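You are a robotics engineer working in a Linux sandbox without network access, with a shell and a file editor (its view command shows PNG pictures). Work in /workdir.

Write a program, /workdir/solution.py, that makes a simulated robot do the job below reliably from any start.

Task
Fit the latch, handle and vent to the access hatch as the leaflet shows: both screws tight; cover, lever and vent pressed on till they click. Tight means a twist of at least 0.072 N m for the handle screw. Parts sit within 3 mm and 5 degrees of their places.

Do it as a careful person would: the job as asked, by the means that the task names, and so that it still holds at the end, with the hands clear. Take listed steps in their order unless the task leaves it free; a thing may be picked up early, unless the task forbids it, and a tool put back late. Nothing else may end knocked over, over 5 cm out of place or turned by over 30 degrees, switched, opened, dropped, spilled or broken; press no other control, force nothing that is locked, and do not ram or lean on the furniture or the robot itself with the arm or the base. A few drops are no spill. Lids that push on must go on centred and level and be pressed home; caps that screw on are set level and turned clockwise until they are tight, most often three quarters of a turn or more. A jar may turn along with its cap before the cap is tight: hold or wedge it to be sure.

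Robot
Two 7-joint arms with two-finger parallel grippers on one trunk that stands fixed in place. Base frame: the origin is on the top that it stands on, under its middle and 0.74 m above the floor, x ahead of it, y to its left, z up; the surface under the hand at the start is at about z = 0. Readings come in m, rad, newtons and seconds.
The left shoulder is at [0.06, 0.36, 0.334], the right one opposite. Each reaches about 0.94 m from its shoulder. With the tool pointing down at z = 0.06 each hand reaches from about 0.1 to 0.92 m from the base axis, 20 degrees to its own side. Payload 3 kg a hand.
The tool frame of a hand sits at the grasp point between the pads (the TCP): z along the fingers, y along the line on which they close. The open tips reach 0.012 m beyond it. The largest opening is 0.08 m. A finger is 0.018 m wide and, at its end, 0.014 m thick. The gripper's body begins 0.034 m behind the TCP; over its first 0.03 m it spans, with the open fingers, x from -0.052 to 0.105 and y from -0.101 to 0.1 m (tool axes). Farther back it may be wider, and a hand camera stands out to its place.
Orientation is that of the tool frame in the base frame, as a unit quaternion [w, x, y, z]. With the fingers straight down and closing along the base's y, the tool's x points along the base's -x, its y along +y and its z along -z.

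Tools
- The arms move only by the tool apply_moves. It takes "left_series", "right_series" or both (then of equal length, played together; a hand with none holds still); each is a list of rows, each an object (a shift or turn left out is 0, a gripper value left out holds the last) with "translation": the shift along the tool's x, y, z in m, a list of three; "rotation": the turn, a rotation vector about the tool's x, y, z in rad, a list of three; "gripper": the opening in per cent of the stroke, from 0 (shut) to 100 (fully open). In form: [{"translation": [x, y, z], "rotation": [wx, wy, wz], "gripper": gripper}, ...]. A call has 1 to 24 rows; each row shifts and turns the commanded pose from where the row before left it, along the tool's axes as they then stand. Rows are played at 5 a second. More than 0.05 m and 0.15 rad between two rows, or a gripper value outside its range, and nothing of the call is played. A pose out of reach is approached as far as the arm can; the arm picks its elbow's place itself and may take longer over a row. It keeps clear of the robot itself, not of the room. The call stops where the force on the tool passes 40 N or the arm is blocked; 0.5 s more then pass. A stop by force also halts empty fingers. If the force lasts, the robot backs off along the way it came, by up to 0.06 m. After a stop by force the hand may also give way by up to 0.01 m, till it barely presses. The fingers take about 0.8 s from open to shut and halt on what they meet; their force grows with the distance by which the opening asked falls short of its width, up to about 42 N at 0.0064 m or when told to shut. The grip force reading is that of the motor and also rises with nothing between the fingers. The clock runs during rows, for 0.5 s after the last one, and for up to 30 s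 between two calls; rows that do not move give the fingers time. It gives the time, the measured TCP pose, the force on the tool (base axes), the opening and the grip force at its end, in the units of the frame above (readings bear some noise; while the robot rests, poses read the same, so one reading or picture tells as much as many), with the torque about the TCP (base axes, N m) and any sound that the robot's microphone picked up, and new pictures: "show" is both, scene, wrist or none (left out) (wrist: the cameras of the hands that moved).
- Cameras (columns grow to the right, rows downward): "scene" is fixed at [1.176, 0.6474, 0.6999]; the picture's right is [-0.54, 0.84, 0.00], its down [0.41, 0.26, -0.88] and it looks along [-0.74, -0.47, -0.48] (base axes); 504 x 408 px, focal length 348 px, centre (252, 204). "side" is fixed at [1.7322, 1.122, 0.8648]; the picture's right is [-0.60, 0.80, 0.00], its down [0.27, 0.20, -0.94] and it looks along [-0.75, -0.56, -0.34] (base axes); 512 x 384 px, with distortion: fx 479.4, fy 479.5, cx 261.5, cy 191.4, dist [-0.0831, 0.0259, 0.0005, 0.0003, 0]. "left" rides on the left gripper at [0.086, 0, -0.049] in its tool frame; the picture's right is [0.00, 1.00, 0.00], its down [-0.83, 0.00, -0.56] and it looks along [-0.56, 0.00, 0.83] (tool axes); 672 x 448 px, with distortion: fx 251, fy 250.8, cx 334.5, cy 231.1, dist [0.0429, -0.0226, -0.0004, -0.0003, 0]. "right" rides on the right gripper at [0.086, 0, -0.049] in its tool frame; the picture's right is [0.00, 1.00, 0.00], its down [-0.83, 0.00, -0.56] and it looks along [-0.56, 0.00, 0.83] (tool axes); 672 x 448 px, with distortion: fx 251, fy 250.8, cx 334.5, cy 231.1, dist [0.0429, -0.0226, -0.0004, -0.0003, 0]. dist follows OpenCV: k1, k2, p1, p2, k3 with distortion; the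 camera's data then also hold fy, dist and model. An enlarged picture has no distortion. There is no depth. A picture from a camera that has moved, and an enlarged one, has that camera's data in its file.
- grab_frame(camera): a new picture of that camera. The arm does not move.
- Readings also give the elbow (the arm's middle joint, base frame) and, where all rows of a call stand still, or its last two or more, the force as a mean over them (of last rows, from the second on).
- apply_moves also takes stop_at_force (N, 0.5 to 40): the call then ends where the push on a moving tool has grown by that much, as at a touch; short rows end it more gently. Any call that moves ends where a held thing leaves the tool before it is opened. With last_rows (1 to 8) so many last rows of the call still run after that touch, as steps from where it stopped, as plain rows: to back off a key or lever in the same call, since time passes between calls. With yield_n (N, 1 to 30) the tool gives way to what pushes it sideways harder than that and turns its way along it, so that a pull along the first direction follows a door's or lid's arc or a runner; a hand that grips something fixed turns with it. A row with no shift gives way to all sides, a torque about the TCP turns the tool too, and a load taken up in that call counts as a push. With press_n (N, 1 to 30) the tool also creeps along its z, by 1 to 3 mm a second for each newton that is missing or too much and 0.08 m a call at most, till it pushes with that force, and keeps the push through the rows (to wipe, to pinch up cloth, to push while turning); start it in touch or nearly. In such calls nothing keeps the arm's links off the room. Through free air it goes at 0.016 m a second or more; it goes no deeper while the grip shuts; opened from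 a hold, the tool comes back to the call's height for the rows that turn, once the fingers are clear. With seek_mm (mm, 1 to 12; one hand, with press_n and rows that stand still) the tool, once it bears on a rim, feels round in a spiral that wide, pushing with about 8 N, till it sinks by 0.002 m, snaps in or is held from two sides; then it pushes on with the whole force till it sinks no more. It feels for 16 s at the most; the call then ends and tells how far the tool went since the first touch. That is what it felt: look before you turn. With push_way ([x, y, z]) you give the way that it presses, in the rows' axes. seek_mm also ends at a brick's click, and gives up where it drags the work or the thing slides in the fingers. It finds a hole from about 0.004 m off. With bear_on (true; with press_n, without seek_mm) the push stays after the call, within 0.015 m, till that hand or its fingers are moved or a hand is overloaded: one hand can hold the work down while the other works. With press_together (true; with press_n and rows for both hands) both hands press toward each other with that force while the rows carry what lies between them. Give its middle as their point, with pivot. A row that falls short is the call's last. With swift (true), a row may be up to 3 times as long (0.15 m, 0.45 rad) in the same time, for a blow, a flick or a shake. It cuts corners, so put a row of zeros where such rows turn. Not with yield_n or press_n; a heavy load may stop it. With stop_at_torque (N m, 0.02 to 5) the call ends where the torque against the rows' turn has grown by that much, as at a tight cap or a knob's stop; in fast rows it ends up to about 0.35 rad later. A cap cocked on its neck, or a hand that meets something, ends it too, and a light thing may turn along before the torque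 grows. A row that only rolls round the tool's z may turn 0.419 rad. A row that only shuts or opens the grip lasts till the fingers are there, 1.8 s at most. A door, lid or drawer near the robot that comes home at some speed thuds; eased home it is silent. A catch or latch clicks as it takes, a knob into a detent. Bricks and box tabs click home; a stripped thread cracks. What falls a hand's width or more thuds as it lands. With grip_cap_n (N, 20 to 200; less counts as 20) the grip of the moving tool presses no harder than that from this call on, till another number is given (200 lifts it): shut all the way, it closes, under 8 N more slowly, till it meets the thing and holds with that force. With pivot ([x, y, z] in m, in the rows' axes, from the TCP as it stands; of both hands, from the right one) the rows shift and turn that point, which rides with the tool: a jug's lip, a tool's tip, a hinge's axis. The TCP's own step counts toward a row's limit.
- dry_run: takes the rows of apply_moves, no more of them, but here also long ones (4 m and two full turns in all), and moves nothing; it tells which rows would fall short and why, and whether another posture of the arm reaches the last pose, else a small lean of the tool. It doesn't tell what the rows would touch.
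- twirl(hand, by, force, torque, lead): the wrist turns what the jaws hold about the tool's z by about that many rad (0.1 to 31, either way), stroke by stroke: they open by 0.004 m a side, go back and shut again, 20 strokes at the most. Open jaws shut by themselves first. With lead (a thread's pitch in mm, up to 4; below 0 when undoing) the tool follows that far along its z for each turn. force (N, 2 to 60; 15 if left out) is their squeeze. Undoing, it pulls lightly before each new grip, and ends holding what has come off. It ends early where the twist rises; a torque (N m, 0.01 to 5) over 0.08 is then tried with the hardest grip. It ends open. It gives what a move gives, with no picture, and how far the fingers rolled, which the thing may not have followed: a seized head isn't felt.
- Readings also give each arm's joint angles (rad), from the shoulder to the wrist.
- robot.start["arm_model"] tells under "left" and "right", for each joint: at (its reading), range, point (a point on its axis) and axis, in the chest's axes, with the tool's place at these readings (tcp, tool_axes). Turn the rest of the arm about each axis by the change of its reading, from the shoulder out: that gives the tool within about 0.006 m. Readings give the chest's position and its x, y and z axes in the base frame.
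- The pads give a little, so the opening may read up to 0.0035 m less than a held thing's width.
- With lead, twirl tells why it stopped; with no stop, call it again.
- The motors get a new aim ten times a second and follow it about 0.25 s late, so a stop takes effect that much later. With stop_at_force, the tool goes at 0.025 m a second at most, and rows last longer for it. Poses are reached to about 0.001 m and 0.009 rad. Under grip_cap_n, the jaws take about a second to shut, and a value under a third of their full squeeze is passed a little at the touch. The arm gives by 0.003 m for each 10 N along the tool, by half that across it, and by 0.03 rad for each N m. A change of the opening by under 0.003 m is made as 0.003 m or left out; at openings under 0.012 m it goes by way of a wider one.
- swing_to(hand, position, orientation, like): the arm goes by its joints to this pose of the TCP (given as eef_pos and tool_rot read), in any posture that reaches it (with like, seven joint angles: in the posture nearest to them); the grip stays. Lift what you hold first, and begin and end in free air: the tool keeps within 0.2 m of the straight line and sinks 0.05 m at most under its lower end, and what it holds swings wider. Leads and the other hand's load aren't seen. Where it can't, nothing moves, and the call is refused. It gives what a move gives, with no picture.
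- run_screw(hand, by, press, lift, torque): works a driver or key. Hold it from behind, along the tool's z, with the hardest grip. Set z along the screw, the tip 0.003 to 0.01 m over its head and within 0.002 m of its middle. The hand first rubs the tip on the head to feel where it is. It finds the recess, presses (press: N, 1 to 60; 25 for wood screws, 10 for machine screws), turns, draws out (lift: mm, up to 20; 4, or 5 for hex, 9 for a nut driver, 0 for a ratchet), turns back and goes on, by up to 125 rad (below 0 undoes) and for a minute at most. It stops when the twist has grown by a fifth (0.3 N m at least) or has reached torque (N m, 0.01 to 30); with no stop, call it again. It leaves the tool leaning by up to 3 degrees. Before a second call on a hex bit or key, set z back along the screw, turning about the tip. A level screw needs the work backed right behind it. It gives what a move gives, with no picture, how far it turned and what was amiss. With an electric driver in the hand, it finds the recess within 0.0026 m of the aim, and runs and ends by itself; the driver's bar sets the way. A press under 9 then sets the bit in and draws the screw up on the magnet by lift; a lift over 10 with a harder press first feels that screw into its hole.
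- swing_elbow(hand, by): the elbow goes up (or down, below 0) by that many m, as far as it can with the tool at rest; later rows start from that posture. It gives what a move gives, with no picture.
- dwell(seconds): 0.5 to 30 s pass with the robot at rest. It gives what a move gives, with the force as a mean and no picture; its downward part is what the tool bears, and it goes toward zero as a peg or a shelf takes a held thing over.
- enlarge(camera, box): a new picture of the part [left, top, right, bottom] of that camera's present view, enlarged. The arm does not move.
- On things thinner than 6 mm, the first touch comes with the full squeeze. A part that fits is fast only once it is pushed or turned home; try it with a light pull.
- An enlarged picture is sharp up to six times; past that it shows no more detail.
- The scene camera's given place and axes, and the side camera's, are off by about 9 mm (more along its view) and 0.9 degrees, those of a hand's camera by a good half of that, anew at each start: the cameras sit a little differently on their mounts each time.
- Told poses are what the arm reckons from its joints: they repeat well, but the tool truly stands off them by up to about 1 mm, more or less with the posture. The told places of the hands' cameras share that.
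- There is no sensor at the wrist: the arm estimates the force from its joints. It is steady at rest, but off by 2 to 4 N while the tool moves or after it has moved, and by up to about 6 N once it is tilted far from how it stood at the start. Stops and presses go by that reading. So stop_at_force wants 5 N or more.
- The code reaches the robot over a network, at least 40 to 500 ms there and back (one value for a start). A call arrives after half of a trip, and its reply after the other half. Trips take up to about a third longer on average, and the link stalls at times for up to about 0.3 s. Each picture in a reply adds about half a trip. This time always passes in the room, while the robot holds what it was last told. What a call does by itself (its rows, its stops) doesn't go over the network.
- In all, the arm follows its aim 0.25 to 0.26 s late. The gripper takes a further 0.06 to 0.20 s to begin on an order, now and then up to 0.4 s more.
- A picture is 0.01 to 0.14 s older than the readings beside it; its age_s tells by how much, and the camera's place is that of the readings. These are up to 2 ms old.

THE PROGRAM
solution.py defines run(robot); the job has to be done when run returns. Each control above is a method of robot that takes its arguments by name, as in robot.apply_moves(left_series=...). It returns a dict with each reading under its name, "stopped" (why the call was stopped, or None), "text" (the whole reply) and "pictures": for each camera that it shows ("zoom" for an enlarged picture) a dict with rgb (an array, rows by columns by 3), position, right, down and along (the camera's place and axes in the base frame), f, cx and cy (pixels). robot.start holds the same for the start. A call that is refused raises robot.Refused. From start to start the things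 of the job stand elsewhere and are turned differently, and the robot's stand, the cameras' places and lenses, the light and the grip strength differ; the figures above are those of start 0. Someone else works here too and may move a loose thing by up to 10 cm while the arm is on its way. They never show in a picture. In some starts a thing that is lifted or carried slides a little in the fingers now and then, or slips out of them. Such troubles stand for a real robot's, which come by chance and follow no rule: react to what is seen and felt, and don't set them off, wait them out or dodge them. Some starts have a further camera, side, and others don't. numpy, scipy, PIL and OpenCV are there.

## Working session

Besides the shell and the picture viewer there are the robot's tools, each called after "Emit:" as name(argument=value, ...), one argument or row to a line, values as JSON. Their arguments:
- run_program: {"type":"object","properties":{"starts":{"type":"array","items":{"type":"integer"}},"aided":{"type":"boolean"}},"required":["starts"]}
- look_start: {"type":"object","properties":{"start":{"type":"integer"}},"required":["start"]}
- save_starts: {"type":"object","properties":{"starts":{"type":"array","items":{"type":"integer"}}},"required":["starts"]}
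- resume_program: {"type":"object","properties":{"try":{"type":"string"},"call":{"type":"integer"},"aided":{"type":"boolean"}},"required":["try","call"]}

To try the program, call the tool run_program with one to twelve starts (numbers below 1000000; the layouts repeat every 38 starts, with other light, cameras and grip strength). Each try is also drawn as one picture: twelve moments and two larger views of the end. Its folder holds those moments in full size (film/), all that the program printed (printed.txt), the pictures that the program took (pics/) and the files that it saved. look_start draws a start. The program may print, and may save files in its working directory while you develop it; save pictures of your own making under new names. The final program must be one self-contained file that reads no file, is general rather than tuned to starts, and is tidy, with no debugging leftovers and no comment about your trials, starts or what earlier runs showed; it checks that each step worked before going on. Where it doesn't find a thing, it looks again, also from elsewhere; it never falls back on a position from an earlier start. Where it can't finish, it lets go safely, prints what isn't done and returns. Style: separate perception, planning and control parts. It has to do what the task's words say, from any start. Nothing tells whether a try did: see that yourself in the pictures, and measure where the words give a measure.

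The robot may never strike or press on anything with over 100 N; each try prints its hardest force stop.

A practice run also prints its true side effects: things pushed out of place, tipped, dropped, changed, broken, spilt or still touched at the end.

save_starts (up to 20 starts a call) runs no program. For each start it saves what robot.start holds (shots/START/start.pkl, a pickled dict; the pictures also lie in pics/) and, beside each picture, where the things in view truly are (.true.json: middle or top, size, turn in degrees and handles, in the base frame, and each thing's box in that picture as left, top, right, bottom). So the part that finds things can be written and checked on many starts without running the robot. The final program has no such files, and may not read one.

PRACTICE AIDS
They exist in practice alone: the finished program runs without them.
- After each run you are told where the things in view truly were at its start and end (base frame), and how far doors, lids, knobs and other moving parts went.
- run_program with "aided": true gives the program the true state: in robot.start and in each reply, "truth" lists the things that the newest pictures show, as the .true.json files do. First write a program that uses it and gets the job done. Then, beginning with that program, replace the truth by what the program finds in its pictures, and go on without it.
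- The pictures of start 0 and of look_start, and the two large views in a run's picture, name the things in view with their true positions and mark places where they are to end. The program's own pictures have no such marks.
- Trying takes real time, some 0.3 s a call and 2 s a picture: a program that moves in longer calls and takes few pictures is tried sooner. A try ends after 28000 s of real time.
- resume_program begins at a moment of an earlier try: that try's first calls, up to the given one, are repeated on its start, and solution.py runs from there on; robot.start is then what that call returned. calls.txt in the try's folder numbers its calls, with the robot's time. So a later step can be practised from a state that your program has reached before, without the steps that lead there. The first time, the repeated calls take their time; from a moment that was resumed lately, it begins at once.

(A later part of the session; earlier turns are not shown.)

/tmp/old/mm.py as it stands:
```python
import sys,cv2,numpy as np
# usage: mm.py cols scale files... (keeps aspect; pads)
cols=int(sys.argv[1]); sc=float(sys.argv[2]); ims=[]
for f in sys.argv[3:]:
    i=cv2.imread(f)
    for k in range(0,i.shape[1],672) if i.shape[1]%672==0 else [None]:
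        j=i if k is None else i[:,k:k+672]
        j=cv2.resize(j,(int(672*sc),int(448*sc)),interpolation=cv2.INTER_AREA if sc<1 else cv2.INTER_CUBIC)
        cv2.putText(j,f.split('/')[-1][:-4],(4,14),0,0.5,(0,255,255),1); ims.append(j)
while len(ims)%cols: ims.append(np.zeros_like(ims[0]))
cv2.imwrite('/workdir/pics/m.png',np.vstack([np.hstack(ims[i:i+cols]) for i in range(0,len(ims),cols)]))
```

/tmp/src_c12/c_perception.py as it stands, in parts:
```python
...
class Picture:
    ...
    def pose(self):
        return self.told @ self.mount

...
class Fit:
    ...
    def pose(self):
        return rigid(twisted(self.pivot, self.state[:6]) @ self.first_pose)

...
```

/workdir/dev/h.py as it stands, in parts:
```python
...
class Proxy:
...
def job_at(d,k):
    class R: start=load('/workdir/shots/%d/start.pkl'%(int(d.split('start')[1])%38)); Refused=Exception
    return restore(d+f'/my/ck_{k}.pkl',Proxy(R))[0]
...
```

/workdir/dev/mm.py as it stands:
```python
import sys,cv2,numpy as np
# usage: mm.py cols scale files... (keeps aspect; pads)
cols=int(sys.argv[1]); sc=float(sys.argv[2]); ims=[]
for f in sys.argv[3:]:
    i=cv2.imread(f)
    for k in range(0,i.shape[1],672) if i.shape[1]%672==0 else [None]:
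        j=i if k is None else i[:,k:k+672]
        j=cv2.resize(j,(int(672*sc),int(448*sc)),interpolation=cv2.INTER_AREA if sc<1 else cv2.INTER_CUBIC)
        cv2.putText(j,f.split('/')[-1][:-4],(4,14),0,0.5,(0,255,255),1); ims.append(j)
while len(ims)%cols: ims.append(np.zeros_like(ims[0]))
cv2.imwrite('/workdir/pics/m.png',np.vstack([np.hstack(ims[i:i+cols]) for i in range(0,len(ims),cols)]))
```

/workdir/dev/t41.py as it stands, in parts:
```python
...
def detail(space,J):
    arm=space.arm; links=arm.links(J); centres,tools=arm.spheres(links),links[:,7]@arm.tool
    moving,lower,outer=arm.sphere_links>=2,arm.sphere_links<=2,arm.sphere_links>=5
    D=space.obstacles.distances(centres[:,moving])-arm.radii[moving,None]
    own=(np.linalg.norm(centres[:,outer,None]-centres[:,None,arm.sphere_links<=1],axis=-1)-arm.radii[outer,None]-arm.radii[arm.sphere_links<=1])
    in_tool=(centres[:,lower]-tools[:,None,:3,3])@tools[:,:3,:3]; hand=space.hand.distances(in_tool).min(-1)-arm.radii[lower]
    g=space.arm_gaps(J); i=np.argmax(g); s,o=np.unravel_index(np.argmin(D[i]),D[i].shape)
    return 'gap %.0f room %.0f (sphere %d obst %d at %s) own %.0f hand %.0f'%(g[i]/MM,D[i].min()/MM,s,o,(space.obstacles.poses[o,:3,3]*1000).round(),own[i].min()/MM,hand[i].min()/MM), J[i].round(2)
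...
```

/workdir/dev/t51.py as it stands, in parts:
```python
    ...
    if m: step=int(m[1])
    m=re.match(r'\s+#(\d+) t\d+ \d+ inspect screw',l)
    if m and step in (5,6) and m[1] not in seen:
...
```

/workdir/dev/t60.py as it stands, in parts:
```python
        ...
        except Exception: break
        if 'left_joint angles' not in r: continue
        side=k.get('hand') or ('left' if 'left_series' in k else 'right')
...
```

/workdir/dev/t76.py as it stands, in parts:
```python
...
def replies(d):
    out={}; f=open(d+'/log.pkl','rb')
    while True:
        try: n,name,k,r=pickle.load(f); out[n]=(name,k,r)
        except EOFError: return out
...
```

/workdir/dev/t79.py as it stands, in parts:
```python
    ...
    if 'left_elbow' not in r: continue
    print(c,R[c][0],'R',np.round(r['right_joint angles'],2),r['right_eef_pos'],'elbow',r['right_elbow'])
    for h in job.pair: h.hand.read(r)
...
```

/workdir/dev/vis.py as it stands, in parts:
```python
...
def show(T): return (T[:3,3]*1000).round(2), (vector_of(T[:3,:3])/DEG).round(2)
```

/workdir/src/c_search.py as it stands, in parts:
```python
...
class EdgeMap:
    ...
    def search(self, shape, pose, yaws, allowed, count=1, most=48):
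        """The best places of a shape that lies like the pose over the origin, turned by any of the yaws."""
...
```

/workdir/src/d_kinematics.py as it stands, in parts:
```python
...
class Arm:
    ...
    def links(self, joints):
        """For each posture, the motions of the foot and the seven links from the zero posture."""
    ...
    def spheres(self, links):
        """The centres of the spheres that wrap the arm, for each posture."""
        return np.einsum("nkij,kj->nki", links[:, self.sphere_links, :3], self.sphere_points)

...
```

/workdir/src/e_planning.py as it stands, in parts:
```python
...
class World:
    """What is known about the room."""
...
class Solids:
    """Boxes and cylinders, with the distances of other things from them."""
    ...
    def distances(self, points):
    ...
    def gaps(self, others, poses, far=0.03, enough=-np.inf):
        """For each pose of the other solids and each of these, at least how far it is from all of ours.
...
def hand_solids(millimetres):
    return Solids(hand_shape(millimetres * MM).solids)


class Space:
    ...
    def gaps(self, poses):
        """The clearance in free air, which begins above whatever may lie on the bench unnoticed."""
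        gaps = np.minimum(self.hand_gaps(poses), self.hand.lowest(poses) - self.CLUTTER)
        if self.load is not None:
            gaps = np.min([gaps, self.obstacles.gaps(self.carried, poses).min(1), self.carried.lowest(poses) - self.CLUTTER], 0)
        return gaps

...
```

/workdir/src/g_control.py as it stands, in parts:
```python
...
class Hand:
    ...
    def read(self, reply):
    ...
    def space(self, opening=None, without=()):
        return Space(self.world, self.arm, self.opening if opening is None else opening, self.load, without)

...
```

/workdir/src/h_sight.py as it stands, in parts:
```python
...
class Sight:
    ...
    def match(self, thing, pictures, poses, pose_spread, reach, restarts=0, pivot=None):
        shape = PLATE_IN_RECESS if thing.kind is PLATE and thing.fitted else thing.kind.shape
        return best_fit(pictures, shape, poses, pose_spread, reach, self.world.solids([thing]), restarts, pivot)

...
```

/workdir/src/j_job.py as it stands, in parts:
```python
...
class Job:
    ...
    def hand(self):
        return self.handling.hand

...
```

```bash
cd /workdir; cat src/b_parts.py | sed -n 120,189p; cat dev/t76.py; cat dev/t41.py | head -40
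```

```text
# Where each part goes, in the leaflet's order: its place in the hatch's frame, how far short of
# that place the fingers let go of it, and the straight way by which it gets that far.
Seat = collections.namedtuple("Seat", "name kind home short way")
SEATS = [Seat(name, kind, home, np.array(short) * MM, np.array(way) * MM) for name, kind, home, short, way in (
    ("latch", LATCH, shift(-62 * MM, 37.7 * MM, 23.5 * MM), (0, 27, 0), (0, -58, 0)),
    ("spindle", SPINDLE, SPINDLE_AXIS @ shift(z=54 * MM), (0, 0, 0), (0, 0, -42)),
    ("cassette", CASSETTE, SPINDLE_AXIS @ shift(z=42 * MM), (0, 0, 9.3), (0, 0, -43)),
    ("rose plate", PLATE, SPINDLE_AXIS @ shift(z=52.5 * MM), (0, 0, 0), (0, 0, -42)),
    ("first screw", SCREW, SPINDLE_AXIS @ shift(-SCREW_PITCH, 0, 62.3 * MM), (0, 0, 9.5), (0, 0, -20)),
    ("second screw", SCREW, SPINDLE_AXIS @ shift(SCREW_PITCH, 0, 62.3 * MM), (0, 0, 9.5), (0, 0, -20)),
    ("rose cover", COVER, SPINDLE_AXIS @ shift(z=55 * MM), (0, 0, 1), (0, 0, -39)),
    ("lever", LEVER, SPINDLE_AXIS @ flat(0, 0, 70 * MM, -90 * DEG), (0, 0, 5), (0, 0, -20)),
    ("vent", VENT, VENT_AXIS @ shift(z=43 * MM), (0, 0, 2), (0, 0, -15)))]


def holders_shape():
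    """The blocks that hold driver, spindle and lever. The origin is on the bench under the driver."""
    shape = Shape(2.5).box((-52.7, 52.7), (-35, 35), (0, 70)).ring((0, 0, 70), 11)
    shape.box((-45, 71), (101.3, 141.3), (0, 20)).ring((-32, 121.3, 20), 12.5)
    shape.ring((10, 121.3, 20), 6.5).ring((52, 121.3, 20), 6.5)
    shape.box((-25, 94), (188.2, 217.8), (0, 12), 2.5).box((82.3, 94), (188.2, 217.8), (9, 42), 2.5)
    return shape.box((-14.4, -6.6), (199, 206.8), (12, 28), 0.5).finish()


def leaflet_shape():
    """The leaflet on its stand, seen from the same origin as the holders."""
    shape = Shape().box((18, 452), (-330, -100), (58, 74), drawn=False)
    for xs in ((24, 62), (406, 444)):
        shape.box(xs, (-330, -115), (0, 60), drawn=False)
    return shape.box((21, 449), (-373, -43), (195, 211), drawn=False, rotation=rotations(EX, -54 * DEG))


def surroundings_shape():
    """The bench, and with room to spare what stands beside the work."""
    shape = Shape().box((-900, 1500), (-900, 900), (-100, 0), drawn=False)
    shape.box((10, 462), (-560, -285), (0, 350), drawn=False)
    return shape.box((575, 1100), (-900, -80), (0, 900), drawn=False).box((600, 1100), (-80, 270), (0, 60), drawn=False)


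def landmarks_shape():
    """What shows the bench from afar: the holders, the driver in its holder and the leaflet."""
    shape, page = holders_shape(), Shape(12).box((26, 446), (-353, -47), (196, 200), rotation=rotations(EX, -54 * DEG))
    shape.edges = np.vstack([shape.edges, DRIVER.shape.edges, page.edges])
    shape.solids += DRIVER.shape.solids + page.solids
    return shape


PLATE_IN_RECESS = plate_shape().square((0, 0, 2.5), (53.2, 53.2), dark=0).finish()
SCREW_HOLE = Shape(0.8).ring((0, 0, 0), 6).cylinder(5, (-3, -2), drawn=False).finish()
HOLDERS = holders_shape()
LANDMARKS = landmarks_shape()
LEAFLET = leaflet_shape()
SURROUNDINGS = surroundings_shape()
DRIVER_IN_HOLDER = shift(z=6 * MM)
SPINDLE_IN_HOLDER = shift(-32 * MM, 121.3 * MM, 40 * MM)


def hand_shape(opening):
    """The gripper in the tool frame. The first four solids are the pads."""
    shape, half = Shape(), opening / MM / 2
    for x, zs, ys in ((6, (-6, 12), (0, 14)), (9, (-6, 9), (0, 14)),
                      (10, (-14, -6), (3, 20)), (10.5, (-34, -14), (8, 26))):
        for side in (-1, 1):
            shape.box((-x, x), sorted(side * (half + y) for y in ys), zs, drawn=False)
    for xs, y, zs in (((-22, 22), 103, (-64, -34)), ((-32, 32), 104, (-104, -56)), ((-53, -28), 18, (-84, -43)),
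                      ((28, 72), 8, (-104, -68)), ((-46, 46), 100, (-152, -104))):
        shape.box(xs, (-y, y), zs, drawn=False)
    shape.box((73, 98), (-18, 18), (-80, -52), drawn=False, rotation=rotations(EY, -34 * DEG))
    return shape.cylinder(96, (-200, -152), drawn=False)
from h import *
def replies(d):
    out={}; f=open(d+'/log.pkl','rb')
    while True:
        try: n,name,k,r=pickle.load(f); out[n]=(name,k,r)
        except EOFError: return out
def near(job,r,side,without=()):
    H=[h.hand for h in job.pair if h.hand.side==side][0]
    for h in job.pair: h.hand.read(r)
    w=job.world; sp=H.space(None,without); O=sp.obstacles
    print('tcp',(H.pose[:3,3]/MM).round(),'z',H.pose[:3,2].round(2),'y',H.pose[:3,1].round(2),'open %.0f'%(H.opening/MM),'J',H.joints.round(2),'armgap %.0f'%(sp.arm_gaps(H.joints[None])[0]/MM),'F',H.force.round(1),'M',np.round(r[side+'_ft_torque'],2))
    res=[]
    for o in range(len(O.poses)):
        g=Solids([(O.round[o],O.poses[o],O.halves[o])]).gaps(sp.hand,[H.pose])[0]
        if g.min()<0.012: print('   gap %.1f hand solid %d obst at bench'%(g.min()/MM,g.argmin()),(apply(inverse(w.bench),O.poses[o,:3,3])/MM).round(),(O.halves[o]/MM).round())
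    return H
if __name__=='__main__':
    d='/workdir/runs/'+sys.argv[1]; R=replies(d); job=job_at(d,int(sys.argv[2]))
    for c in sys.argv[4:]:
        print(c,R[int(c)][0],R[int(c)][2]['stopped'] and R[int(c)][2]['stopped'][:60]); near(job,R[int(c)][2],sys.argv[3])
from t40 import *
def detail(space,J):
    arm=space.arm; links=arm.links(J); centres,tools=arm.spheres(links),links[:,7]@arm.tool
    moving,lower,outer=arm.sphere_links>=2,arm.sphere_links<=2,arm.sphere_links>=5
    D=space.obstacles.distances(centres[:,moving])-arm.radii[moving,None]
    own=(np.linalg.norm(centres[:,outer,None]-centres[:,None,arm.sphere_links<=1],axis=-1)-arm.radii[outer,None]-arm.radii[arm.sphere_links<=1])
    in_tool=(centres[:,lower]-tools[:,None,:3,3])@tools[:,:3,:3]; hand=space.hand.distances(in_tool).min(-1)-arm.radii[lower]
    g=space.arm_gaps(J); i=np.argmax(g); s,o=np.unravel_index(np.argmin(D[i]),D[i].shape)
    return 'gap %.0f room %.0f (sphere %d obst %d at %s) own %.0f hand %.0f'%(g[i]/MM,D[i].min()/MM,s,o,(space.obstacles.poses[o,:3,3]*1000).round(),own[i].min()/MM,hand[i].min()/MM), J[i].round(2)
if __name__=='__main__':
  for n in (21,3):
    w,L,T=full_world(n); w.is_surveyed=True
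    print(n,'bench',show(w.bench),'shoulder',L.arm.shoulder.round(3),'spindle',show(T['spindle'].pose))
    sp=T['spindle']; e=L.space(0.016,[sp]); top=place_of(sp.pose)+EZ*.027
    for lean in (0,15,30):
      for yaw in range(0,360,45):
        t=frame(top,downward(yaw*DEG+yaw_of(w.bench),lean*DEG)); J=L.arm.postures(t); J=J[L.arm.slack(J)>0.1]
        print(lean,yaw,'handgap %.0f'%(e.hand_gaps([t])[0]/MM),len(J),*(detail(e,J) if len(J) else ()))
```

```bash
cd /workdir; for d in runs/036_*; do echo == $d; grep -n -E "leant|blocked|other arm" $d/log.txt | cut -c1-260 | head -6; done; grep -h REFUSED runs/036_*/log.txt | sed -E 's/.*\] *([A-Za-z].*)$/\1/' | cut -c1-200 | sort | uniq -c | sort -rn | head
```

```text
== runs/036_start130
== runs/036_start138
== runs/036_start139
286:  #630 t1238 REPLY  right hand out of reach, approached as far as the arm can: row 3 (row 3: the arm would meet the other arm; short by 0.003 m and 0.087 rad) z 120.3 F [-0.2 -1.1 0.4]
293:  #642 t1265 REPLY row 1 (right hand): the arm was blocked; the commanded pose  the right forearm leant on something, up to 15 N z 114.3 F [2.5 0.2 1.4]
== runs/036_start155
== runs/036_start167
176:  #386 t724 REPLY row 11 (right hand): the arm was blocked (forearm on somethi the right forearm leant on something, up to 45 N | hardest press of base, trunk or arm so far: 45 N z 127.8 F [-1.0 -0.3 -1.4]
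178:  #387 t726 REPLY  the right forearm leant on something, up to 14 N | hardest press of base, trunk or arm so far: 45 N z 279.3 F [0.4 0.6 -0.4]
== runs/036_start172
311:  #671 t1230 REPLY row 3 (right hand): the arm was blocked (forearm on somethin the right forearm leant on something, up to 44 N | hardest press of base, trunk or arm so far: 43 N z 145.8 F [0.8 -3.2 -0.3]
== runs/036_start174
112:  #259 t448 REPLY  the right forearm leant on something, up to 6 N z 87.7 F [2.6 1.0 0.6]
== runs/036_start183
     67 it found no way there; nothing moved
```

```bash
cd /workdir/dev; cat > t78.py <<'E'
from t76 import *
from t41 import detail
for run,ck,calls in (('036_start139',9,range(636,644)),('036_start167',5,range(382,389)),('036_start172',9,range(666,673)),('036_start174',5,range(255,261))):
    d='/workdir/runs/'+run; R=replies(d)
    import glob
    job=job_at(d,ck); H=[h.hand for h in job.pair if h.hand.side=='right'][0]
    print(run,'bench',show(job.world.bench), 'shoulder',H.arm.shoulder.round(3))
    for c in calls:
        nm,k,r=R[c]
        if 'right_joint angles' not in r: print(c,nm); continue
        for h in job.pair: h.hand.read(r)
        sp=H.space()
        print(c,nm,'tcp',(H.pose[:3,3]/MM).round(),'elbow',np.round(r['right_elbow'],2),*detail(sp,H.joints[None]),'LEANT'*('leant' in r['text']))
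E
python3 t78.py 2>&1 | cut -c1-230
```

```text
036_start139 bench (array([292.81,  90.3 ,   0.  ]), array([0.  , 0.  , 0.03])) shoulder [ 0.06  -0.36   0.334]
636 swing_to tcp [388. 309. 149.] elbow [ 0.23 -0.12  0.48] gap 35 room 43 (sphere 14 obst 26 at [308. 488. 584.]) own 302 hand 471 [ 0.84  0.87  0.39  1.29 -0.34  1.06  0.1 ] 
637 enlarge
638 swing_to tcp [403. 319. 150.] elbow [ 0.22 -0.11  0.46] gap 27 room 35 (sphere 4 obst 4 at [-30.   0. 500.]) own 307 hand 431 [ 0.92  0.91  0.29  1.18 -0.26  1.09 -1.92] 
639 enlarge
640 apply_moves tcp [403. 319. 150.] elbow [ 0.22 -0.11  0.46] gap 27 room 35 (sphere 4 obst 4 at [-30.   0. 500.]) own 307 hand 431 [ 0.92  0.91  0.29  1.18 -0.26  1.09 -1.92] 
641 swing_to tcp [344. 330. 113.] elbow [ 0.22 -0.09  0.41] gap 24 room 32 (sphere 4 obst 4 at [-30.   0. 500.]) own 305 hand 420 [ 0.91  1.1   0.57  0.99 -0.64  1.36 -1.96] 
642 apply_moves tcp [344. 330. 114.] elbow [ 0.25 -0.1   0.37] gap -6 room 2 (sphere 2 obst 1 at [ 529. -332.  175.]) own 299 hand 411 [ 0.7   1.37  1.2   0.95 -1.24  1.6  -1.83] LEANT
643 apply_moves tcp [343. 330. 114.] elbow [ 0.25 -0.1   0.37] gap -6 room 2 (sphere 2 obst 1 at [ 529. -332.  175.]) own 299 hand 412 [ 0.7   1.37  1.2   0.95 -1.24  1.6  -1.83] 
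036_start167 bench (array([292.71,  89.77,   0.  ]), array([ 0.  ,  0.  , -0.02])) shoulder [ 0.06  -0.36   0.334]
382 apply_moves tcp [273. 324.  88.] elbow [ 0.23 -0.11  0.46] gap 27 room 35 (sphere 13 obst 8 at [106. 321. 334.]) own 296 hand 432 [ 0.82  0.95  0.55  1.39 -0.3   0.97  1.36] 
383 enlarge
384 swing_to tcp [359. 187. 346.] elbow [ 0.21 -0.25  0.6 ] gap 101 room 109 (sphere 4 obst 4 at [-30.   0. 500.]) own 281 hand 410 [ 0.42  0.36  0.48  1.72  0.73  1.36 -0.31] 
385 swing_to tcp [305. 260. 222.] elbow [ 0.24 -0.18  0.53] gap 74 room 82 (sphere 4 obst 4 at [-30.   0. 500.]) own 292 hand 409 [ 0.61  0.7   0.57  1.49  0.24  1.27 -1.18] 
386 apply_moves tcp [252. 313. 128.] elbow [ 0.28 -0.14  0.43] gap -12 room -4 (sphere 3 obst 1 at [ 529. -333.  175.]) own 293 hand 421 [ 0.58  1.13  0.96  1.3  -0.49  1.27 -1.7 ] LEANT
387 swing_to tcp [542. 171. 279.] elbow [ 0.24 -0.21  0.56] gap 95 room 103 (sphere 4 obst 4 at [-30.   0. 500.]) own 296 hand 423 [ 0.53  0.57  0.42  1.46 -0.34  1.11 -2.12] LEANT
388 enlarge
036_start172 bench (array([292.15, 141.31,   0.  ]), array([ 0.  ,  0.  , -0.04])) shoulder [ 0.06  -0.36   0.334]
666 swing_to tcp [ 330. -500.  504.] elbow [-0.04 -0.21  0.61] gap 32 room 40 (sphere 4 obst 4 at [-30.   0. 500.]) own 230 hand 223 [-0.87 -0.82  0.24  2.32  0.18  1.63 -0.2 ] 
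667 swing_to tcp [273.  68. 373.] elbow [ 0.04 -0.32  0.66] gap 1 room 9 (sphere 7 obst 4 at [-30.   0. 500.]) own 243 hand 311 [ 0.48 -0.21  0.63  2.13 -0.    1.3  -0.56] 
668 swing_to tcp [273. 260. 175.] elbow [ 0.22 -0.18  0.55] gap 16 room 24 (sphere 14 obst 26 at [309. 488. 584.]) own 272 hand 414 [ 0.61  0.64  0.73  1.77 -0.52  0.94 -0.8 ] 
669 enlarge
670 swing_to tcp [259. 302. 148.] elbow [ 0.24 -0.15  0.51] gap 15 room 23 (sphere 14 obst 26 at [309. 488. 584.]) own 283 hand 423 [ 0.68  0.81  0.74  1.59 -0.62  1.   -1.14] 
671 apply_moves tcp [260. 311. 146.] elbow [ 0.29 -0.16  0.44] gap -21 room -13 (sphere 3 obst 1 at [ 528. -281.  175.]) own 282 hand 418 [ 0.47  1.11  1.15  1.52 -1.06  1.22 -1.06] LEANT
672 swing_to tcp [267. 202. 264.] elbow [ 0.17 -0.23  0.61] gap 40 room 48 (sphere 14 obst 26 at [309. 488. 584.]) own 263 hand 390 [ 0.56  0.34  0.73  1.89 -0.29  1.1  -0.86] 
036_start174 bench (array([292.85, 139.95,   0.  ]), array([ 0.  ,  0.  , -0.04])) shoulder [ 0.06  -0.36   0.334]
255 enlarge
256 swing_to tcp [305. 277. 249.] elbow [ 0.19 -0.2   0.59] gap 35 room 43 (sphere 15 obst 26 at [308. 488. 584.]) own 271 hand 421 [ 0.68  0.44  0.57  1.83 -0.28  0.72 -1.21] 
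257 swing_to tcp [373. 165. 365.] elbow [ 0.18 -0.28  0.63] gap 113 room 121 (sphere 4 obst 4 at [-30.   0. 500.]) own 268 hand 396 [ 0.26  0.21  0.61  1.86  0.7   1.2  -1.94] 
258 swing_to tcp [334. 242. 240.] elbow [ 0.23 -0.2   0.56] gap 79 room 87 (sphere 4 obst 4 at [-30.   0. 500.]) own 284 hand 442 [ 0.56  0.58  0.57  1.63  0.2   1.13 -0.47] 
259 apply_moves tcp [260. 312.  88.] elbow [ 0.27 -0.13  0.43] gap -25 room -17 (sphere 3 obst 1 at [ 529. -283.  175.]) own 292 hand 424 [ 0.65  1.09  0.86  1.37 -0.65  1.15  1.17] LEANT
260 enlarge
```

```bash
cd /workdir/dev; cat > t79.py <<'E'
from t76 import *
import re,glob
def parts(H,other,J):
    arm=H.arm; links=arm.links(np.array([J])); c=arm.spheres(links)[0]; m=arm.sphere_links>=2
    tool=links[0,7]@arm.tool
    S=H.world.arms[other]; hs=hand_solids(round(H.opening/MM))
    out=[]
    for nm,sol in (('foot',S[:5]),('upper',S[5:10]),('fore',S[10:-1]),('hand',S[-1:]),('mast',[World.MAST])):
        O=Solids(sol); out.append('%s %.0f/%.0f'%(nm,(O.distances(c[m]).min(-1)-arm.radii[m]).min()/MM,O.gaps(hs,[tool],0.2).min()/MM))
    return ' '.join(out)
for d in sorted(glob.glob('/workdir/runs/036_*')):
    R=replies(d); job=job_at(d,2); last=None; n=0
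    for line in open(d+'/log.txt'):
        m=re.match(r'\s+#(\d+)',line)
        if m: last=int(m.group(1))
        if line.startswith('REFUSED'):
            like=eval(re.search(r"'like': (\[.*?\])",line).group(1)); fr=eval(re.search(r"from (\[.*?\])",line).group(1))
            for c in sorted(R):
                r=R[c][2]
                for side in ('right','left'):
                    if side+'_joint angles' in r and np.allclose(r[side+'_joint angles'],fr,atol=2e-3): hit=(c,side)
            c,side=hit
            if side=='left' or like[5]<0.5 or fr[5]<0.3: continue
            for h in job.pair: h.hand.read(R[c][2])
            H=[h.hand for h in job.pair if h.hand.side==side][0]
            print(d[-3:],c,side,np.round(like,1),parts(H,'left',like))
d='/workdir/runs/036_start139'; R=replies(d); job=job_at(d,2)
for c in (636,638,641,642):
    for h in job.pair: h.hand.read(R[c][2])
    H=[h.hand for h in job.pair if h.hand.side=='right'][0]; print(c,R[c][0],parts(H,'left',H.joints),R[c][2]['left_joint angles'])
print(str(R[642][1])[:300])
E
python3 t79.py 2>&1 | cut -c1-230
```

```text
139 627 right [ 0.9  1.3  0.8  0.8 -1.1  1.6 -2. ] foot 12/71 upper 106/166 fore 220/200 hand 76/153 mast 23/200
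139 629 right [ 0.9  1.3  0.8  0.8 -1.1  1.6 -2. ] foot 12/71 upper 106/166 fore 220/200 hand 76/153 mast 23/200
139 640 right [ 0.9  1.3  0.8  0.8 -1.   1.6 -2. ] foot 25/81 upper 120/177 fore 228/200 hand 89/165 mast 33/200
139 641 right [ 0.9  1.3  0.8  0.8 -1.   1.6 -2. ] foot 25/81 upper 120/177 fore 228/200 hand 89/165 mast 33/200
155 331 right [-1.2  0.5  2.7  1.8 -0.5  2.6  0.5] foot 364/200 upper 148/154 fore 159/197 hand 278/200 mast 9/27
155 333 right [-0.7  0.1  0.4  1.5 -0.   2.7 -0.1] foot 533/200 upper 404/200 fore 480/200 hand 620/200 mast 231/200
167 376 right [ 0.9  0.8  0.5  1.6 -0.4  0.9 -1.3] foot 32/41 upper 109/122 fore 201/200 hand 55/149 mast 30/200
167 377 right [ 0.9  0.8  0.5  1.6 -0.4  0.9 -1.3] foot 32/41 upper 109/122 fore 201/200 hand 55/149 mast 30/200
167 380 right [ 0.9  0.9  0.4  1.4 -0.2  1.   1.3] foot 29/21 upper 115/158 fore 215/200 hand 87/171 mast 28/200
167 381 right [ 0.9  0.9  0.4  1.4 -0.2  1.   1.3] foot 29/21 upper 115/158 fore 215/200 hand 87/171 mast 28/200
167 384 right [ 0.8  1.   0.6  1.3 -0.2  1.2 -2.1] foot 22/34 upper 110/149 fore 217/200 hand 90/166 mast 45/200
167 385 right [ 0.8  1.   0.6  1.3 -0.2  1.2 -2.1] foot 22/34 upper 110/149 fore 217/200 hand 90/166 mast 45/200
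167 389 right [ 0.8  1.1  0.7  1.2 -0.5  1.2  1.1] foot 29/26 upper 120/143 fore 228/200 hand 85/171 mast 56/200
167 391 right [ 0.8  1.1  0.7  1.2 -0.5  1.2  1.1] foot 29/26 upper 120/143 fore 228/200 hand 85/171 mast 56/200
167 392 right [ 0.8  1.1  0.8  1.1 -0.5  1.3  1.1] foot 36/19 upper 127/122 fore 201/200 hand 41/127 mast 56/200
167 392 right [ 0.8  1.1  0.8  1.2 -0.5  1.2  1.1] foot 36/31 upper 126/141 fore 218/200 hand 63/149 mast 63/200
167 394 right [ 0.8  1.1  0.8  1.1 -0.5  1.3  1.1] foot 36/19 upper 127/122 fore 201/200 hand 41/127 mast 56/200
172 668 right [ 0.7  1.   0.8  1.4 -0.8  1.1 -1.5] foot 11/27 upper 105/117 fore 216/200 hand 53/149 mast 66/200
172 670 right [ 0.7  1.   0.8  1.4 -0.8  1.1 -1.5] foot 11/27 upper 105/117 fore 216/200 hand 53/149 mast 66/200
174 252 right [ 0.8  0.8  0.5  1.6 -0.5  0.9 -1.6] foot 33/42 upper 109/130 fore 203/200 hand 53/147 mast 37/200
174 253 right [ 0.8  0.8  0.5  1.6 -0.5  0.9 -1.6] foot 33/42 upper 109/130 fore 203/200 hand 53/147 mast 37/200
174 257 right [ 0.9  0.9  0.5  1.4 -0.3  1.1  1. ] foot 20/24 upper 106/129 fore 213/200 hand 84/169 mast 36/200
174 258 right [ 0.9  0.9  0.5  1.4 -0.3  1.1  1. ] foot 20/24 upper 106/129 fore 213/200 hand 84/169 mast 36/200
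174 283 right [ 0.8  0.8  0.6  1.6 -0.4  0.8 -1.3] foot 22/26 upper 116/128 fore 244/200 hand 78/168 mast 39/169
174 285 right [ 0.8  0.8  0.6  1.6 -0.4  0.8 -1.3] foot 22/26 upper 116/128 fore 244/200 hand 78/168 mast 39/169
636 swing_to foot 99/84 upper 185/178 fore 193/200 hand 43/115 mast 44/200 [-0.867, -0.817, 0.241, 2.316, 0.173, 1.625, -0.19]
638 swing_to foot 104/154 upper 173/200 fore 192/200 hand 41/113 mast 35/200 [-0.867, -0.815, 0.241, 2.316, 0.173, 1.625, -0.19]
641 swing_to foot 42/93 upper 134/190 fore 203/200 hand 59/146 mast 32/200 [-0.867, -0.817, 0.241, 2.316, 0.173, 1.625, -0.19]
642 apply_moves foot 52/92 upper 144/188 fore 225/200 hand 57/145 mast 92/200 [-0.867, -0.815, 0.241, 2.316, 0.173, 1.625, -0.19]
{'right_series': [{'translation': [-0.003998180298418141, -0.001354009580804505, 0.0040872284173588125], 'rotation': [-0.031069175764505436, 0.011090448172996533, -0.027614746231165423]}, {'translation': [-0.0028859282075416326, -
```

```bash
cd /workdir; for s in 167 172 174 139 155; do echo == $s; grep -E "^STEP|^Trouble|REST|GAVE|^END" runs/036_start$s/log.txt | cut -c1-150 | sed -E 's/Trouble while trying to/T/' | awk '{printf "%s | ", $0} END {print ""}' | sed -E 's/ +/ /g; s/real [0-9]+//g' | cut -c1-2200; done
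```

```text
== 167
STEP 0 find the hatch and the parts  | #10 t13 REST right None | STEP 1 fit the latch  | STEP 2 fit the spindle  | STEP 3 fit the cassette  | STEP 4 fit the rose plate  | STEP 5 fit the first screw  | T fit the first screw: there is no free way for the arm. | STEP 6 fit the second screw  | T fit the second screw: the hand can't get at the second screw. | #292 t535 REST left None | #325 t590 REST right driver | T fit the second screw: the hand can't get at the second screw. | #363 t670 REST left None | T fit the second screw: the arm did not get to where it was sent. | T fit the second screw: the screw slipped out of the fingers. | STEP 7 tighten the screws  | #535 t964 REST right None | STEP 8 fit the rose cover  | T fit the rose cover: the cover slipped out of the fingers. | STEP 9 fit the lever  | T fit the lever: the lever does not sit in the fingers as it should. | T fit the lever: the lever slipped out of the fingers. | STEP 10 fit the vent  | END  calls 796 t 1436.0 | 
== 172
STEP 0 find the hatch and the parts  | #10 t14 REST right None | STEP 1 fit the latch  | STEP 2 fit the spindle  | STEP 3 fit the cassette  | STEP 4 fit the rose plate  | T fit the rose plate: the rose plate does not sit in the fingers as it should. | T fit the rose plate: the rose plate does not sit in the fingers as it should. | T fit the rose plate: the plate slipped out of the fingers. | STEP 5 fit the first screw  | STEP 6 fit the second screw  | STEP 7 tighten the screws  | STEP 8 fit the rose cover  | STEP 9 fit the lever  | T fit the lever: there is no free way for the arm. | T fit the lever: the hand can't get at the lever. | #507 t889 REST left None | #536 t944 REST right driver | T fit the lever: the fingers met something on their way to the lever. | T fit the lever: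 the arm did not get to where it was sent. | T fit the lever: the hand can't get at the lever. | #610 t1117 REST left None | T fit the lever: the hand can't get at the lever. | #652 t1187 REST right None | #665 t1214 REST left driver | STEP 10 fit the vent  | #830 t1511 REST right None | END  calls 876 t 1583.3 | 
== 174
STEP 0 find the hatch and the parts  | #11 t15 REST right None | STEP 1 fit the latch  | STEP 2 fit the spindle  | STEP 3 fit the cassette  | STEP 4 fit the rose plate  | STEP 5 fit the first screw  | T fit the first screw: the hand can't get at the first screw. | #172 t284 REST left None | #202 t335 REST right driver | T fit the first screw: the hand can't get at the first screw. | #240 t404 REST left None | T fit the first screw: the hand can't get at the first screw. | #264 t458 REST right None | #277 t484 REST left driver | T fit the first screw: the first screw could not be got into the right grip. | #469 t770 REST right None | STEP 6 fit the second screw  | STEP 7 tighten the screws  | STEP 8 fit the rose cover  | STEP 9 fit the lever  | T fit the lever: the hand can't get at the lever. | #684 t1157 REST left None | #698 t1181 REST right driver | STEP 10 fit the vent  | #899 t1481 REST left None | END  calls 909 t 1502.1 | 
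== 139
STEP 0 find the hatch and the parts  | #10 t16 REST right None | STEP 1 fit the latch  | STEP 2 fit the spindle  | STEP 3 fit the cassette  | STEP 4 fit the rose plate  | STEP 5 fit the first screw  | T fit the first screw: there is no free way for the arm. | T fit the first screw: the fingers met something on their way to the second screw. | STEP 6 fit the second screw  | STEP 7 tighten the screws  | STEP 8 fit the rose cover  | STEP 9 fit the lever  | T fit the lever: there is no free way for the arm. | #488 t952 REST left None | #520 t1008 REST right driver | T fit the lever: the fingers met something on their way to the lever. | T fit the lever: there is no free way for the arm. | T fit the lever: the fingers met something on their way to the lever. | #613 t1198 REST left None | T fit the lever: the arm did not get to where it was sent. | T fit the lever: the arm did not get to where it was sent. | T fit the lever: there is no free way for the arm. | #682 t1354 REST right None | #696 t1384 REST left driver | T fit the lever: there is no free way for the arm. | T fit the lever: there is no free way for the arm. | T fit the lever: there is no free way for the arm. | GAVE UP fit the lever | #743 t1479 REST right None | END  calls 752 t 1504.9 | 
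== 155
STEP 0 find the hatch and the parts  | #10 t13 REST right None | STEP 1 fit the latch  | T fit the latch: the latch does not sit in the fingers as it should. | STEP 2 fit the spindle  | STEP 3 fit the cassette  | STEP 4 fit the rose plate  | STEP 5 fit the first screw  | T fit the first screw: there is no free way for the arm. | T fit the first screw: the hand can't get at the first screw. | #300 t514 REST left None | #330 t566 REST right driver | T fit the first screw: the hand can't get at the first screw. | #348 t616 REST left None | T fit the first screw: the driver can't be got to its holder. | T fit the first screw: the driver can't be got to its holder. | T fit the first screw: the driver can't be got to its holder. | T fit the first screw: the driver can't be got to its holder. | T fit the first screw: the driver can't be got to its holder. | T fit the first screw: the driver can't be got to its holder. | T fit the first screw: the driver can't be got to its holder. | GAVE UP fit the first screw | T get clear: the driver can't be got to its holder. | T get clear: the driver can't be got to its holder. | T get clear: the driver can't be got to its holder. | T get clear: the driver can't be got to its holder. | T get clear: the driver can't be got to its holder. | T get clear: the driver can't be got to its holder. | T get clear: the driver can't be got to its holder. | T get clear: the driver can't be got to its holder. | T get clear: the driver can't be got to its holder. | T get clear: the driver can't be got to its holder. | END  calls 430 t 720.1 | 
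```

```bash
cd /workdir; cat src/h_sight.py
```

```text
# ======================================================================================
# Control: looking
# ======================================================================================

def look_for_bench(hands):
    """Raises both hands, looks across the bench from there, and gives its rough pose."""
    for hand in hands:
        hand.glide(frame((*hand.pose[:2, 3], 0.46), hand.pose[:3, :3]), step=45 * MM)
    found = [(0.0, None)]
    for aside in (0, 25 * DEG, -25 * DEG, 55 * DEG, -55 * DEG):
        for hand in hands:
            place = place_of(plan_rest(hand))
            yaw = math.atan2(-place[1], 0.5 - place[0]) - aside * np.sign(place[1])
            hand.go(frame(place, downward(yaw, 5 * DEG)))
            picture = hand.wide_picture()
            found += [find_bench(picture, near) for _, near in sorted(yellow_places(picture), key=lambda b: -b[0])[:3]]
        score, bench = max(found, key=lambda item: item[0])
        if aside and score > 0.14:
            return bench
    raise Trouble("the bench with the driver was not found")


def level_points(pose, xs, ys, z):
    return apply(pose, [(x, y, z) for x in xs for y in ys])


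def lie_over(pose, x, y, places):
    return is_inside(False, np.array([x, y, 1]), apply(inverse(pose), places))


class Sight:
    """Moves the camera of a hand about and keeps the world up to date with what it shows."""

    PATCH = np.array([[-0.2, -0.11], [0.59, 0.31]])
    TILES = ((-0.06, 0.18), (0.19, 0.18), (0.44, 0.18), (0.44, -0.01), (0.19, -0.01), (-0.06, -0.01))
    # The merit of a fit that is believed where a thing is expected, and of one that ends a search.
    SURE, PLAIN = 0.55, 0.7

    def __init__(self, hand):
        self.hand, self.world = hand, hand.world
        self.is_calibrated = False

    def views(self, points, distance, slant, count=1, earlier=(), without=(), margin=12 * MM, azimuth=None):
        """Pictures of the points from so many sides."""
        pictures = []
        self.hand.open_wide()
        for _ in range(count):
            eyes = [place_of(picture.pose) for picture in (*earlier, *pictures)]
            self.hand.go_to_any(plan_views(self.hand, points, distance, slant, eyes, azimuth, without))
            pictures.append(self.hand.zoom(points, margin))
        return pictures

    def match(self, thing, pictures, poses, pose_spread, reach, restarts=0, pivot=None):
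        shape = PLATE_IN_RECESS if thing.kind is PLATE and thing.fitted else thing.kind.shape
        return best_fit(pictures, shape, poses, pose_spread, reach, self.world.solids([thing]), restarts, pivot)

    # The whole bench

    def tile_view(self, x, y, earlier):
        """A picture of one tile of the bench. A later one makes a point of what the earlier ones missed."""
        points = level_points(self.world.bench, x + np.linspace(-0.125, 0.125, 9), y + np.linspace(-0.095, 0.095, 7), 4 * MM)
        fixed = self.world.solids(self.world.parts)
        points = points[Solids(fixed + SURROUNDINGS.placed(self.world.bench)).distances(points).min(-1) > 0]
        if len(points) < 4:
            return []
        missed = [points[hidden(points, place_of(picture.pose), fixed)] for picture in earlier]
        try:
            return self.views(np.vstack([points] + 3 * missed), 0.33, (20 if earlier else 12) * DEG, 1, earlier)
        except Unreachable:
            return []

    def scan(self, earlier=None):
        """One more picture of each tile, added to its earlier ones."""
        return [before + self.tile_view(*tile, before) for tile, before in zip(self.TILES, earlier or [[]] * 6)]

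    def survey(self):
        """Finds the hatch, the error of the camera's mount, the exact place of the holders, and the parts."""
        world, spindle = self.world, next(part for part in self.world.parts if part.kind is SPINDLE)
        tiles = self.scan()
        world.hatch.pose = find_hatch(sum(tiles, []), world.bench, self.PATCH, world.shapes()).pose
        tiles = self.scan(tiles)
        far = sum(tiles, [])
        self.calibrate(far)
        world.bench = refine_bench(far, world.bench, [(HATCH.shape, world.hatch.pose)]).pose
        world.driver.pose, spindle.pose = world.bench @ DRIVER_IN_HOLDER, world.bench @ SPINDLE_IN_HOLDER
        world.is_surveyed = True
        self.list_parts(far)

    def list_parts(self, pictures):
        """Finds the parts whose places are not known, the plainest first."""
        order = (VENT, COVER, PLATE, LATCH, CASSETTE, LEVER, SPINDLE, SCREW)
        for part in sorted((part for part in self.world.parts if part.pose is None), key=lambda p: order.index(p.kind)):
            fits = self.candidates(part, pictures, self.PATCH, False)
            part.pose = fits[0].pose if fits and fits[0].merit > 0.4 else None

    def review(self):
        """Looks over the whole bench again, for things that are no longer where they were."""
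        pictures = sum(self.scan(self.scan()), [])
        for part in self.world.loose():
            fit = self.match(part, pictures, [part.pose], LYING_SPREAD, 3 * MM)
            if fit.score < 0.35 and part.kind is not SPINDLE:
                part.pose = None
        self.list_parts(pictures)

    # The hatch

    def hatch_views(self, count):
        top = level_points(self.world.hatch.pose, (-0.125, 0.125), (-0.095, 0.095), HATCH_TOP)
        return self.views(top, 0.3 if self.hand.load is None else 0.2, 20 * DEG, count, margin=0.06)

    def calibrate(self, far=()):
        """Finds the error of the camera's mount, by the hatch as it is seen from afar and from close by."""
        world, pose = self.world, self.world.hatch.pose
        riders = [solid for part in world.riders() for solid in part.kind.shape.placed(part.pose)]
        detail = (level_points(pose @ VENT_AXIS, (-0.03, 0.065), (-0.075, 0.03), HATCH_TOP) if riders
                  else level_points(pose @ SPINDLE_AXIS, (-0.035, 0.035), (-0.035, 0.057), HATCH_TOP))
        fit = fit_mount(far or self.hatch_views(5), self.views(detail, 0.16, 35 * DEG, 3), self.hand.mount, pose, riders)
        if fit.score < 0.6:
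            raise Trouble("the hatch was not found")
        world.move_hatch(fit.pose)
        self.is_calibrated = True

    def locate_hatch(self):
        """Checks the hatch's pose from above, and searches for it where it has gone."""
        world, hatch, pictures = self.world, self.world.hatch, self.hatch_views(2)
        fit = self.match(hatch, pictures, [hatch.pose], spread(4, 4, 0, 0, 0, 2), 6 * MM, 8)
        for attempt in range(3):
            if fit.score > 0.75:
                break
            pictures += sum(self.scan(), []) if attempt else []
            pose = find_hatch(pictures, world.bench, self.PATCH, world.shapes([hatch, *world.parts])).pose
            blockers = world.solids([hatch, *world.parts]) + [
                solid for part in world.riders() for solid in part.kind.shape.placed(pose @ inverse(hatch.pose) @ part.pose)]
            fit = best_fit(pictures, HATCH.shape, [pose, hatch.pose], spread(4, 4, 0, 0, 0, 2), 6 * MM, blockers, 6)
        if fit.score < 0.55:
            raise Trouble("the hatch was not found")
        world.move_hatch(fit.pose)

    def refit_hatch(self, pictures, near, anchor=None):
        """Corrects the hatch's pose by what close pictures show around a place, of it or of a part on it."""
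        hatch = self.world.hatch
        anchor = anchor or hatch
        fit = self.match(anchor, pictures, [anchor.pose], spread(1.5, 1.5, 0, 0, 0, 0.3), 3 * MM, 6, frame(near))
        if fit.count > 20:
            if fit.score < 0.5:
                raise Trouble(f"the {anchor.name} is not where it was")
            self.world.move_hatch(fit.pose @ inverse(anchor.pose) @ hatch.pose)

    # Loose parts

    def candidates(self, part, pictures, patch, thorough):
        world = self.world
        solids = Solids(world.solids([part]))

        def is_free(height):
            return lambda places: solids.distances(places + (height + 4 * MM) * EZ).min(-1) > 3 * MM

        def on_hatch(places):
            return lie_over(world.hatch.pose, 0.125, 0.095, places) & is_free(HATCH_TOP)(places)

        def by_plate(places):
            return lie_over(world.hatch.pose @ SPINDLE_AXIS, 0.042, 0.042, places)

        levels = [(0.0, (lambda places: np.ones(len(places), bool)) if part.kind is LEVER else is_free(0.0), True)]
        if part.taken_from is not None:
            levels += [(HATCH_TOP, on_hatch, True)] + [(HATCH_TOP, by_plate, False)] * (part.kind is SCREW)
        return search_part(part.kind, pictures, world.bench, patch, world.shapes([part]), levels, thorough)

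    def confirm(self, part, pose):
        """Looks closely at a place where the part may be, and gives the best fit there."""
        kind, part.pose = part.kind, pose
        is_standing = kind is SPINDLE and abs(pose[2, 2]) > 0.9
        pictures = self.views(apply(pose, kind.corners), 0.14 + kind.radius, 28 * DEG, 2, without=[part])
        rests = [] if kind is LEVER or is_standing else resting_like(self.world, kind, pose)
        rests = [rest for rest in rests if has_room(self.world, part, rest)]
        fits = [self.match(part, pictures, rests, LYING_SPREAD, 4 * MM, 3)] if rests else []
        if kind is LEVER and is_on_spindle(self.world, pose):
            rests = [drooping_like(self.world, pose)]
            fits = [self.match(part, pictures, rests, DROOPING_SPREAD, 3 * MM, 4, rests[0])]
            fits[0].merit += 0.1
        if not fits or fits[0].merit < self.PLAIN:
            fits.append(self.match(part, pictures, [pose], STANDING_SPREAD if is_standing else 0.6 * PROPPED_SPREAD,
                                   4 * MM, 8))
            fits[-1].merit -= 0.08 * bool(rests)
        part.pose = None
        return max(fits, key=lambda fit: fit.merit)

    def search(self, part, pictures, patch):
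        """Looks closely at the likeliest places that pictures of a patch show, and gives the fits there."""
        def promise(fit):
            middle = apply(fit.pose, part.kind.middle)
            return fit.merit - 0.15 * sum(np.linalg.norm(middle - place) < 12 * MM for place in part.searched)

        tried = []
        for thorough in (False, True):
            for fit in sorted(self.candidates(part, pictures, patch, thorough), key=promise)[:-4:-1]:
                if fit.merit > 0.35 and all(has_shifted(part.kind, fit.pose, pose, 6 * MM) for pose in tried):
                    tried.append(fit.pose)
                    part.searched.append(apply(fit.pose, part.kind.middle))
                    with contextlib.suppress(Unreachable):
                        yield self.confirm(part, fit.pose)
                    part.pose = None

    def locate(self, part):
        """Finds a part: where it was, else around there, else anywhere on the bench."""
        world, best, sure = self.world, None, self.SURE + 0.03 * (part.kind is SCREW)
        if part.pose is not None:
            part.last_place = part.middle if part.last_place is None else part.last_place
            best = self.confirm(part, part.pose)
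            if best.merit > sure:
                part.pose, part.last_place = best.pose, None
                return
        for wide in (False, True, True)[part.last_place is None:]:
            if wide:
                self.locate_hatch()
                pictures, patch = sum(self.scan(self.scan()), []), self.PATCH
            else:
                x, y, _ = apply(inverse(world.bench), part.last_place)
                patch = np.clip([(x - 0.13, y - 0.13), (x + 0.13, y + 0.13)], *self.PATCH)
                pictures = self.views(level_points(world.bench, *np.linspace(*patch, 6).T, 0.02), 0.3, 18 * DEG, 3)
            for fit in self.search(part, pictures, patch):
                best = fit if best is None or fit.merit > best.merit else best
                if best.merit > self.PLAIN:
                    break
            if best is not None and best.merit > (sure if wide else self.PLAIN):
                part.pose, part.last_place = best.pose, None
                return
        raise Trouble(f"the {part.name} was not found")

    def glance(self, thing, pose_spread, least=0.45):
        """Corrects a thing's pose by one picture from where the hand is. Tells False if it is seen to be gone."""
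        picture = self.hand.zoom(apply(thing.pose, thing.kind.corners), 8 * MM)
        fit = self.match(thing, [picture], [thing.pose], pose_spread, 3 * MM, 2)
        if abs(fit.state[2]) > 1.5 * MM:
            fit = self.match(thing, [picture], [thing.pose], pose_spread * (3, 3, 1, 1, 1, 1), 3 * MM, 2)
        if fit.share > 0.3 and fit.score > least:
            thing.pose = fit.pose
        return fit.share <= 0.3 or fit.score > least

    # What the hand holds

    def measure_load(self, thing, guesses=()):
        """Measures how a thing sits between the fingers."""
        hand, (kind, held) = self.hand, self.hand.load
        picture = hand.zoom(apply(hand.pose @ held, kind.corners), 10 * MM, is_of_load=True)
        poses = [hand.pose @ guess for guess in (held, *guesses)]
        if kind is SCREW:
            fit = fit_held_screw(picture, poses, hand.pose[:3, 1], self.world.solids())
        else:
            fit = self.match(thing, [picture], poses, NUDGED_SPREAD if guesses else HELD_SPREAD[kind], 2.5 * MM, 4, hand.pose)
            sunk = self.match(thing, [picture], [moved(fit.pose, -EZ * depth * MM) for depth in range(3, 20, 3)],
                              HELD_SPREAD[kind] * (1, 1, 2, 1, 2, 1), 2.5 * MM, 2, hand.pose)
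            fit = sunk if sunk.score > fit.score + 0.035 else fit
            if fit.score < 0.7:
                slid = self.match(thing, [picture], poses, SLID_SPREAD, 6 * MM, 24, hand.pose)
                fit = slid if slid.score > fit.score + 0.1 else fit
        if fit.score < 0.4:
            raise Trouble(f"the {thing.name} does not sit in the fingers as it should")
        hand.load = kind, inverse(hand.pose) @ fit.pose

    # What has been fitted

    def inspect(self, part):
        """Looks at a part that was left at its seat. Gives its pose there, or None if it is not there."""
        world, kind = self.world, part.kind
        guess = world.hatch.pose @ part.seat.home if part.pose is None else part.pose
        home = seated_like(world, part, guess)
        points = apply(home, kind.corners)
        points = points[points[:, 2] > 0.05] if kind is not LATCH else points[kind.corners[:, 1] > 0.05]
        azimuths = [yaw_of(home) + turned * DEG for turned in (60, 120)] if kind is LATCH else [None, None]
        tall = [] if kind is not SCREW else [other for other in world.parts if other.kind is SPINDLE]
        ignored = [thing for thing in (world.hatch, *world.riders())[kind is LATCH:] if thing not in tall]
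        pictures = []
        for azimuth in azimuths:
            pictures += self.views(points, 0.13 + kind.radius, (45 if kind is LATCH else 32) * DEG, 1, pictures,
                                   ignored, 25 * MM, azimuth)
        before, part.pose = part.pose, home
        try:
            self.refit_hatch(pictures, points.mean(0), world.hatch if kind is COVER else anchor_of(world, part))
        finally:
            home, part.pose = part.pose, before
        fits = fits_at_seat(kind, pictures, home, guess, world.solids([part, world.hatch] if kind is CASSETTE else [part]))
        fits = [fit for fit in fits if misfit(world, part, fit.pose)[1] > -2.2 * MM]
        return max(fits, key=lambda fit: fit.merit).pose if fits else None
```

```bash
cd /workdir; ls shots | head -50 | tr '\n' ' '; python3 dev/mm.py 3 0.9 shots/0/pics/*side.png shots/0/pics/*scene.png shots/6/pics/*scene.png shots/3/pics/*scene.png shots/8/pics/*scene.png shots/25/pics/*scene.png 2>&1 | tail -1
```

```text
0 1 10 11 12 13 14 15 16 17 18 19 2 20 21 22 23 24 25 26 27 28 29 3 30 31 32 33 34 35 36 37 4 5 6 7 8 9 
```

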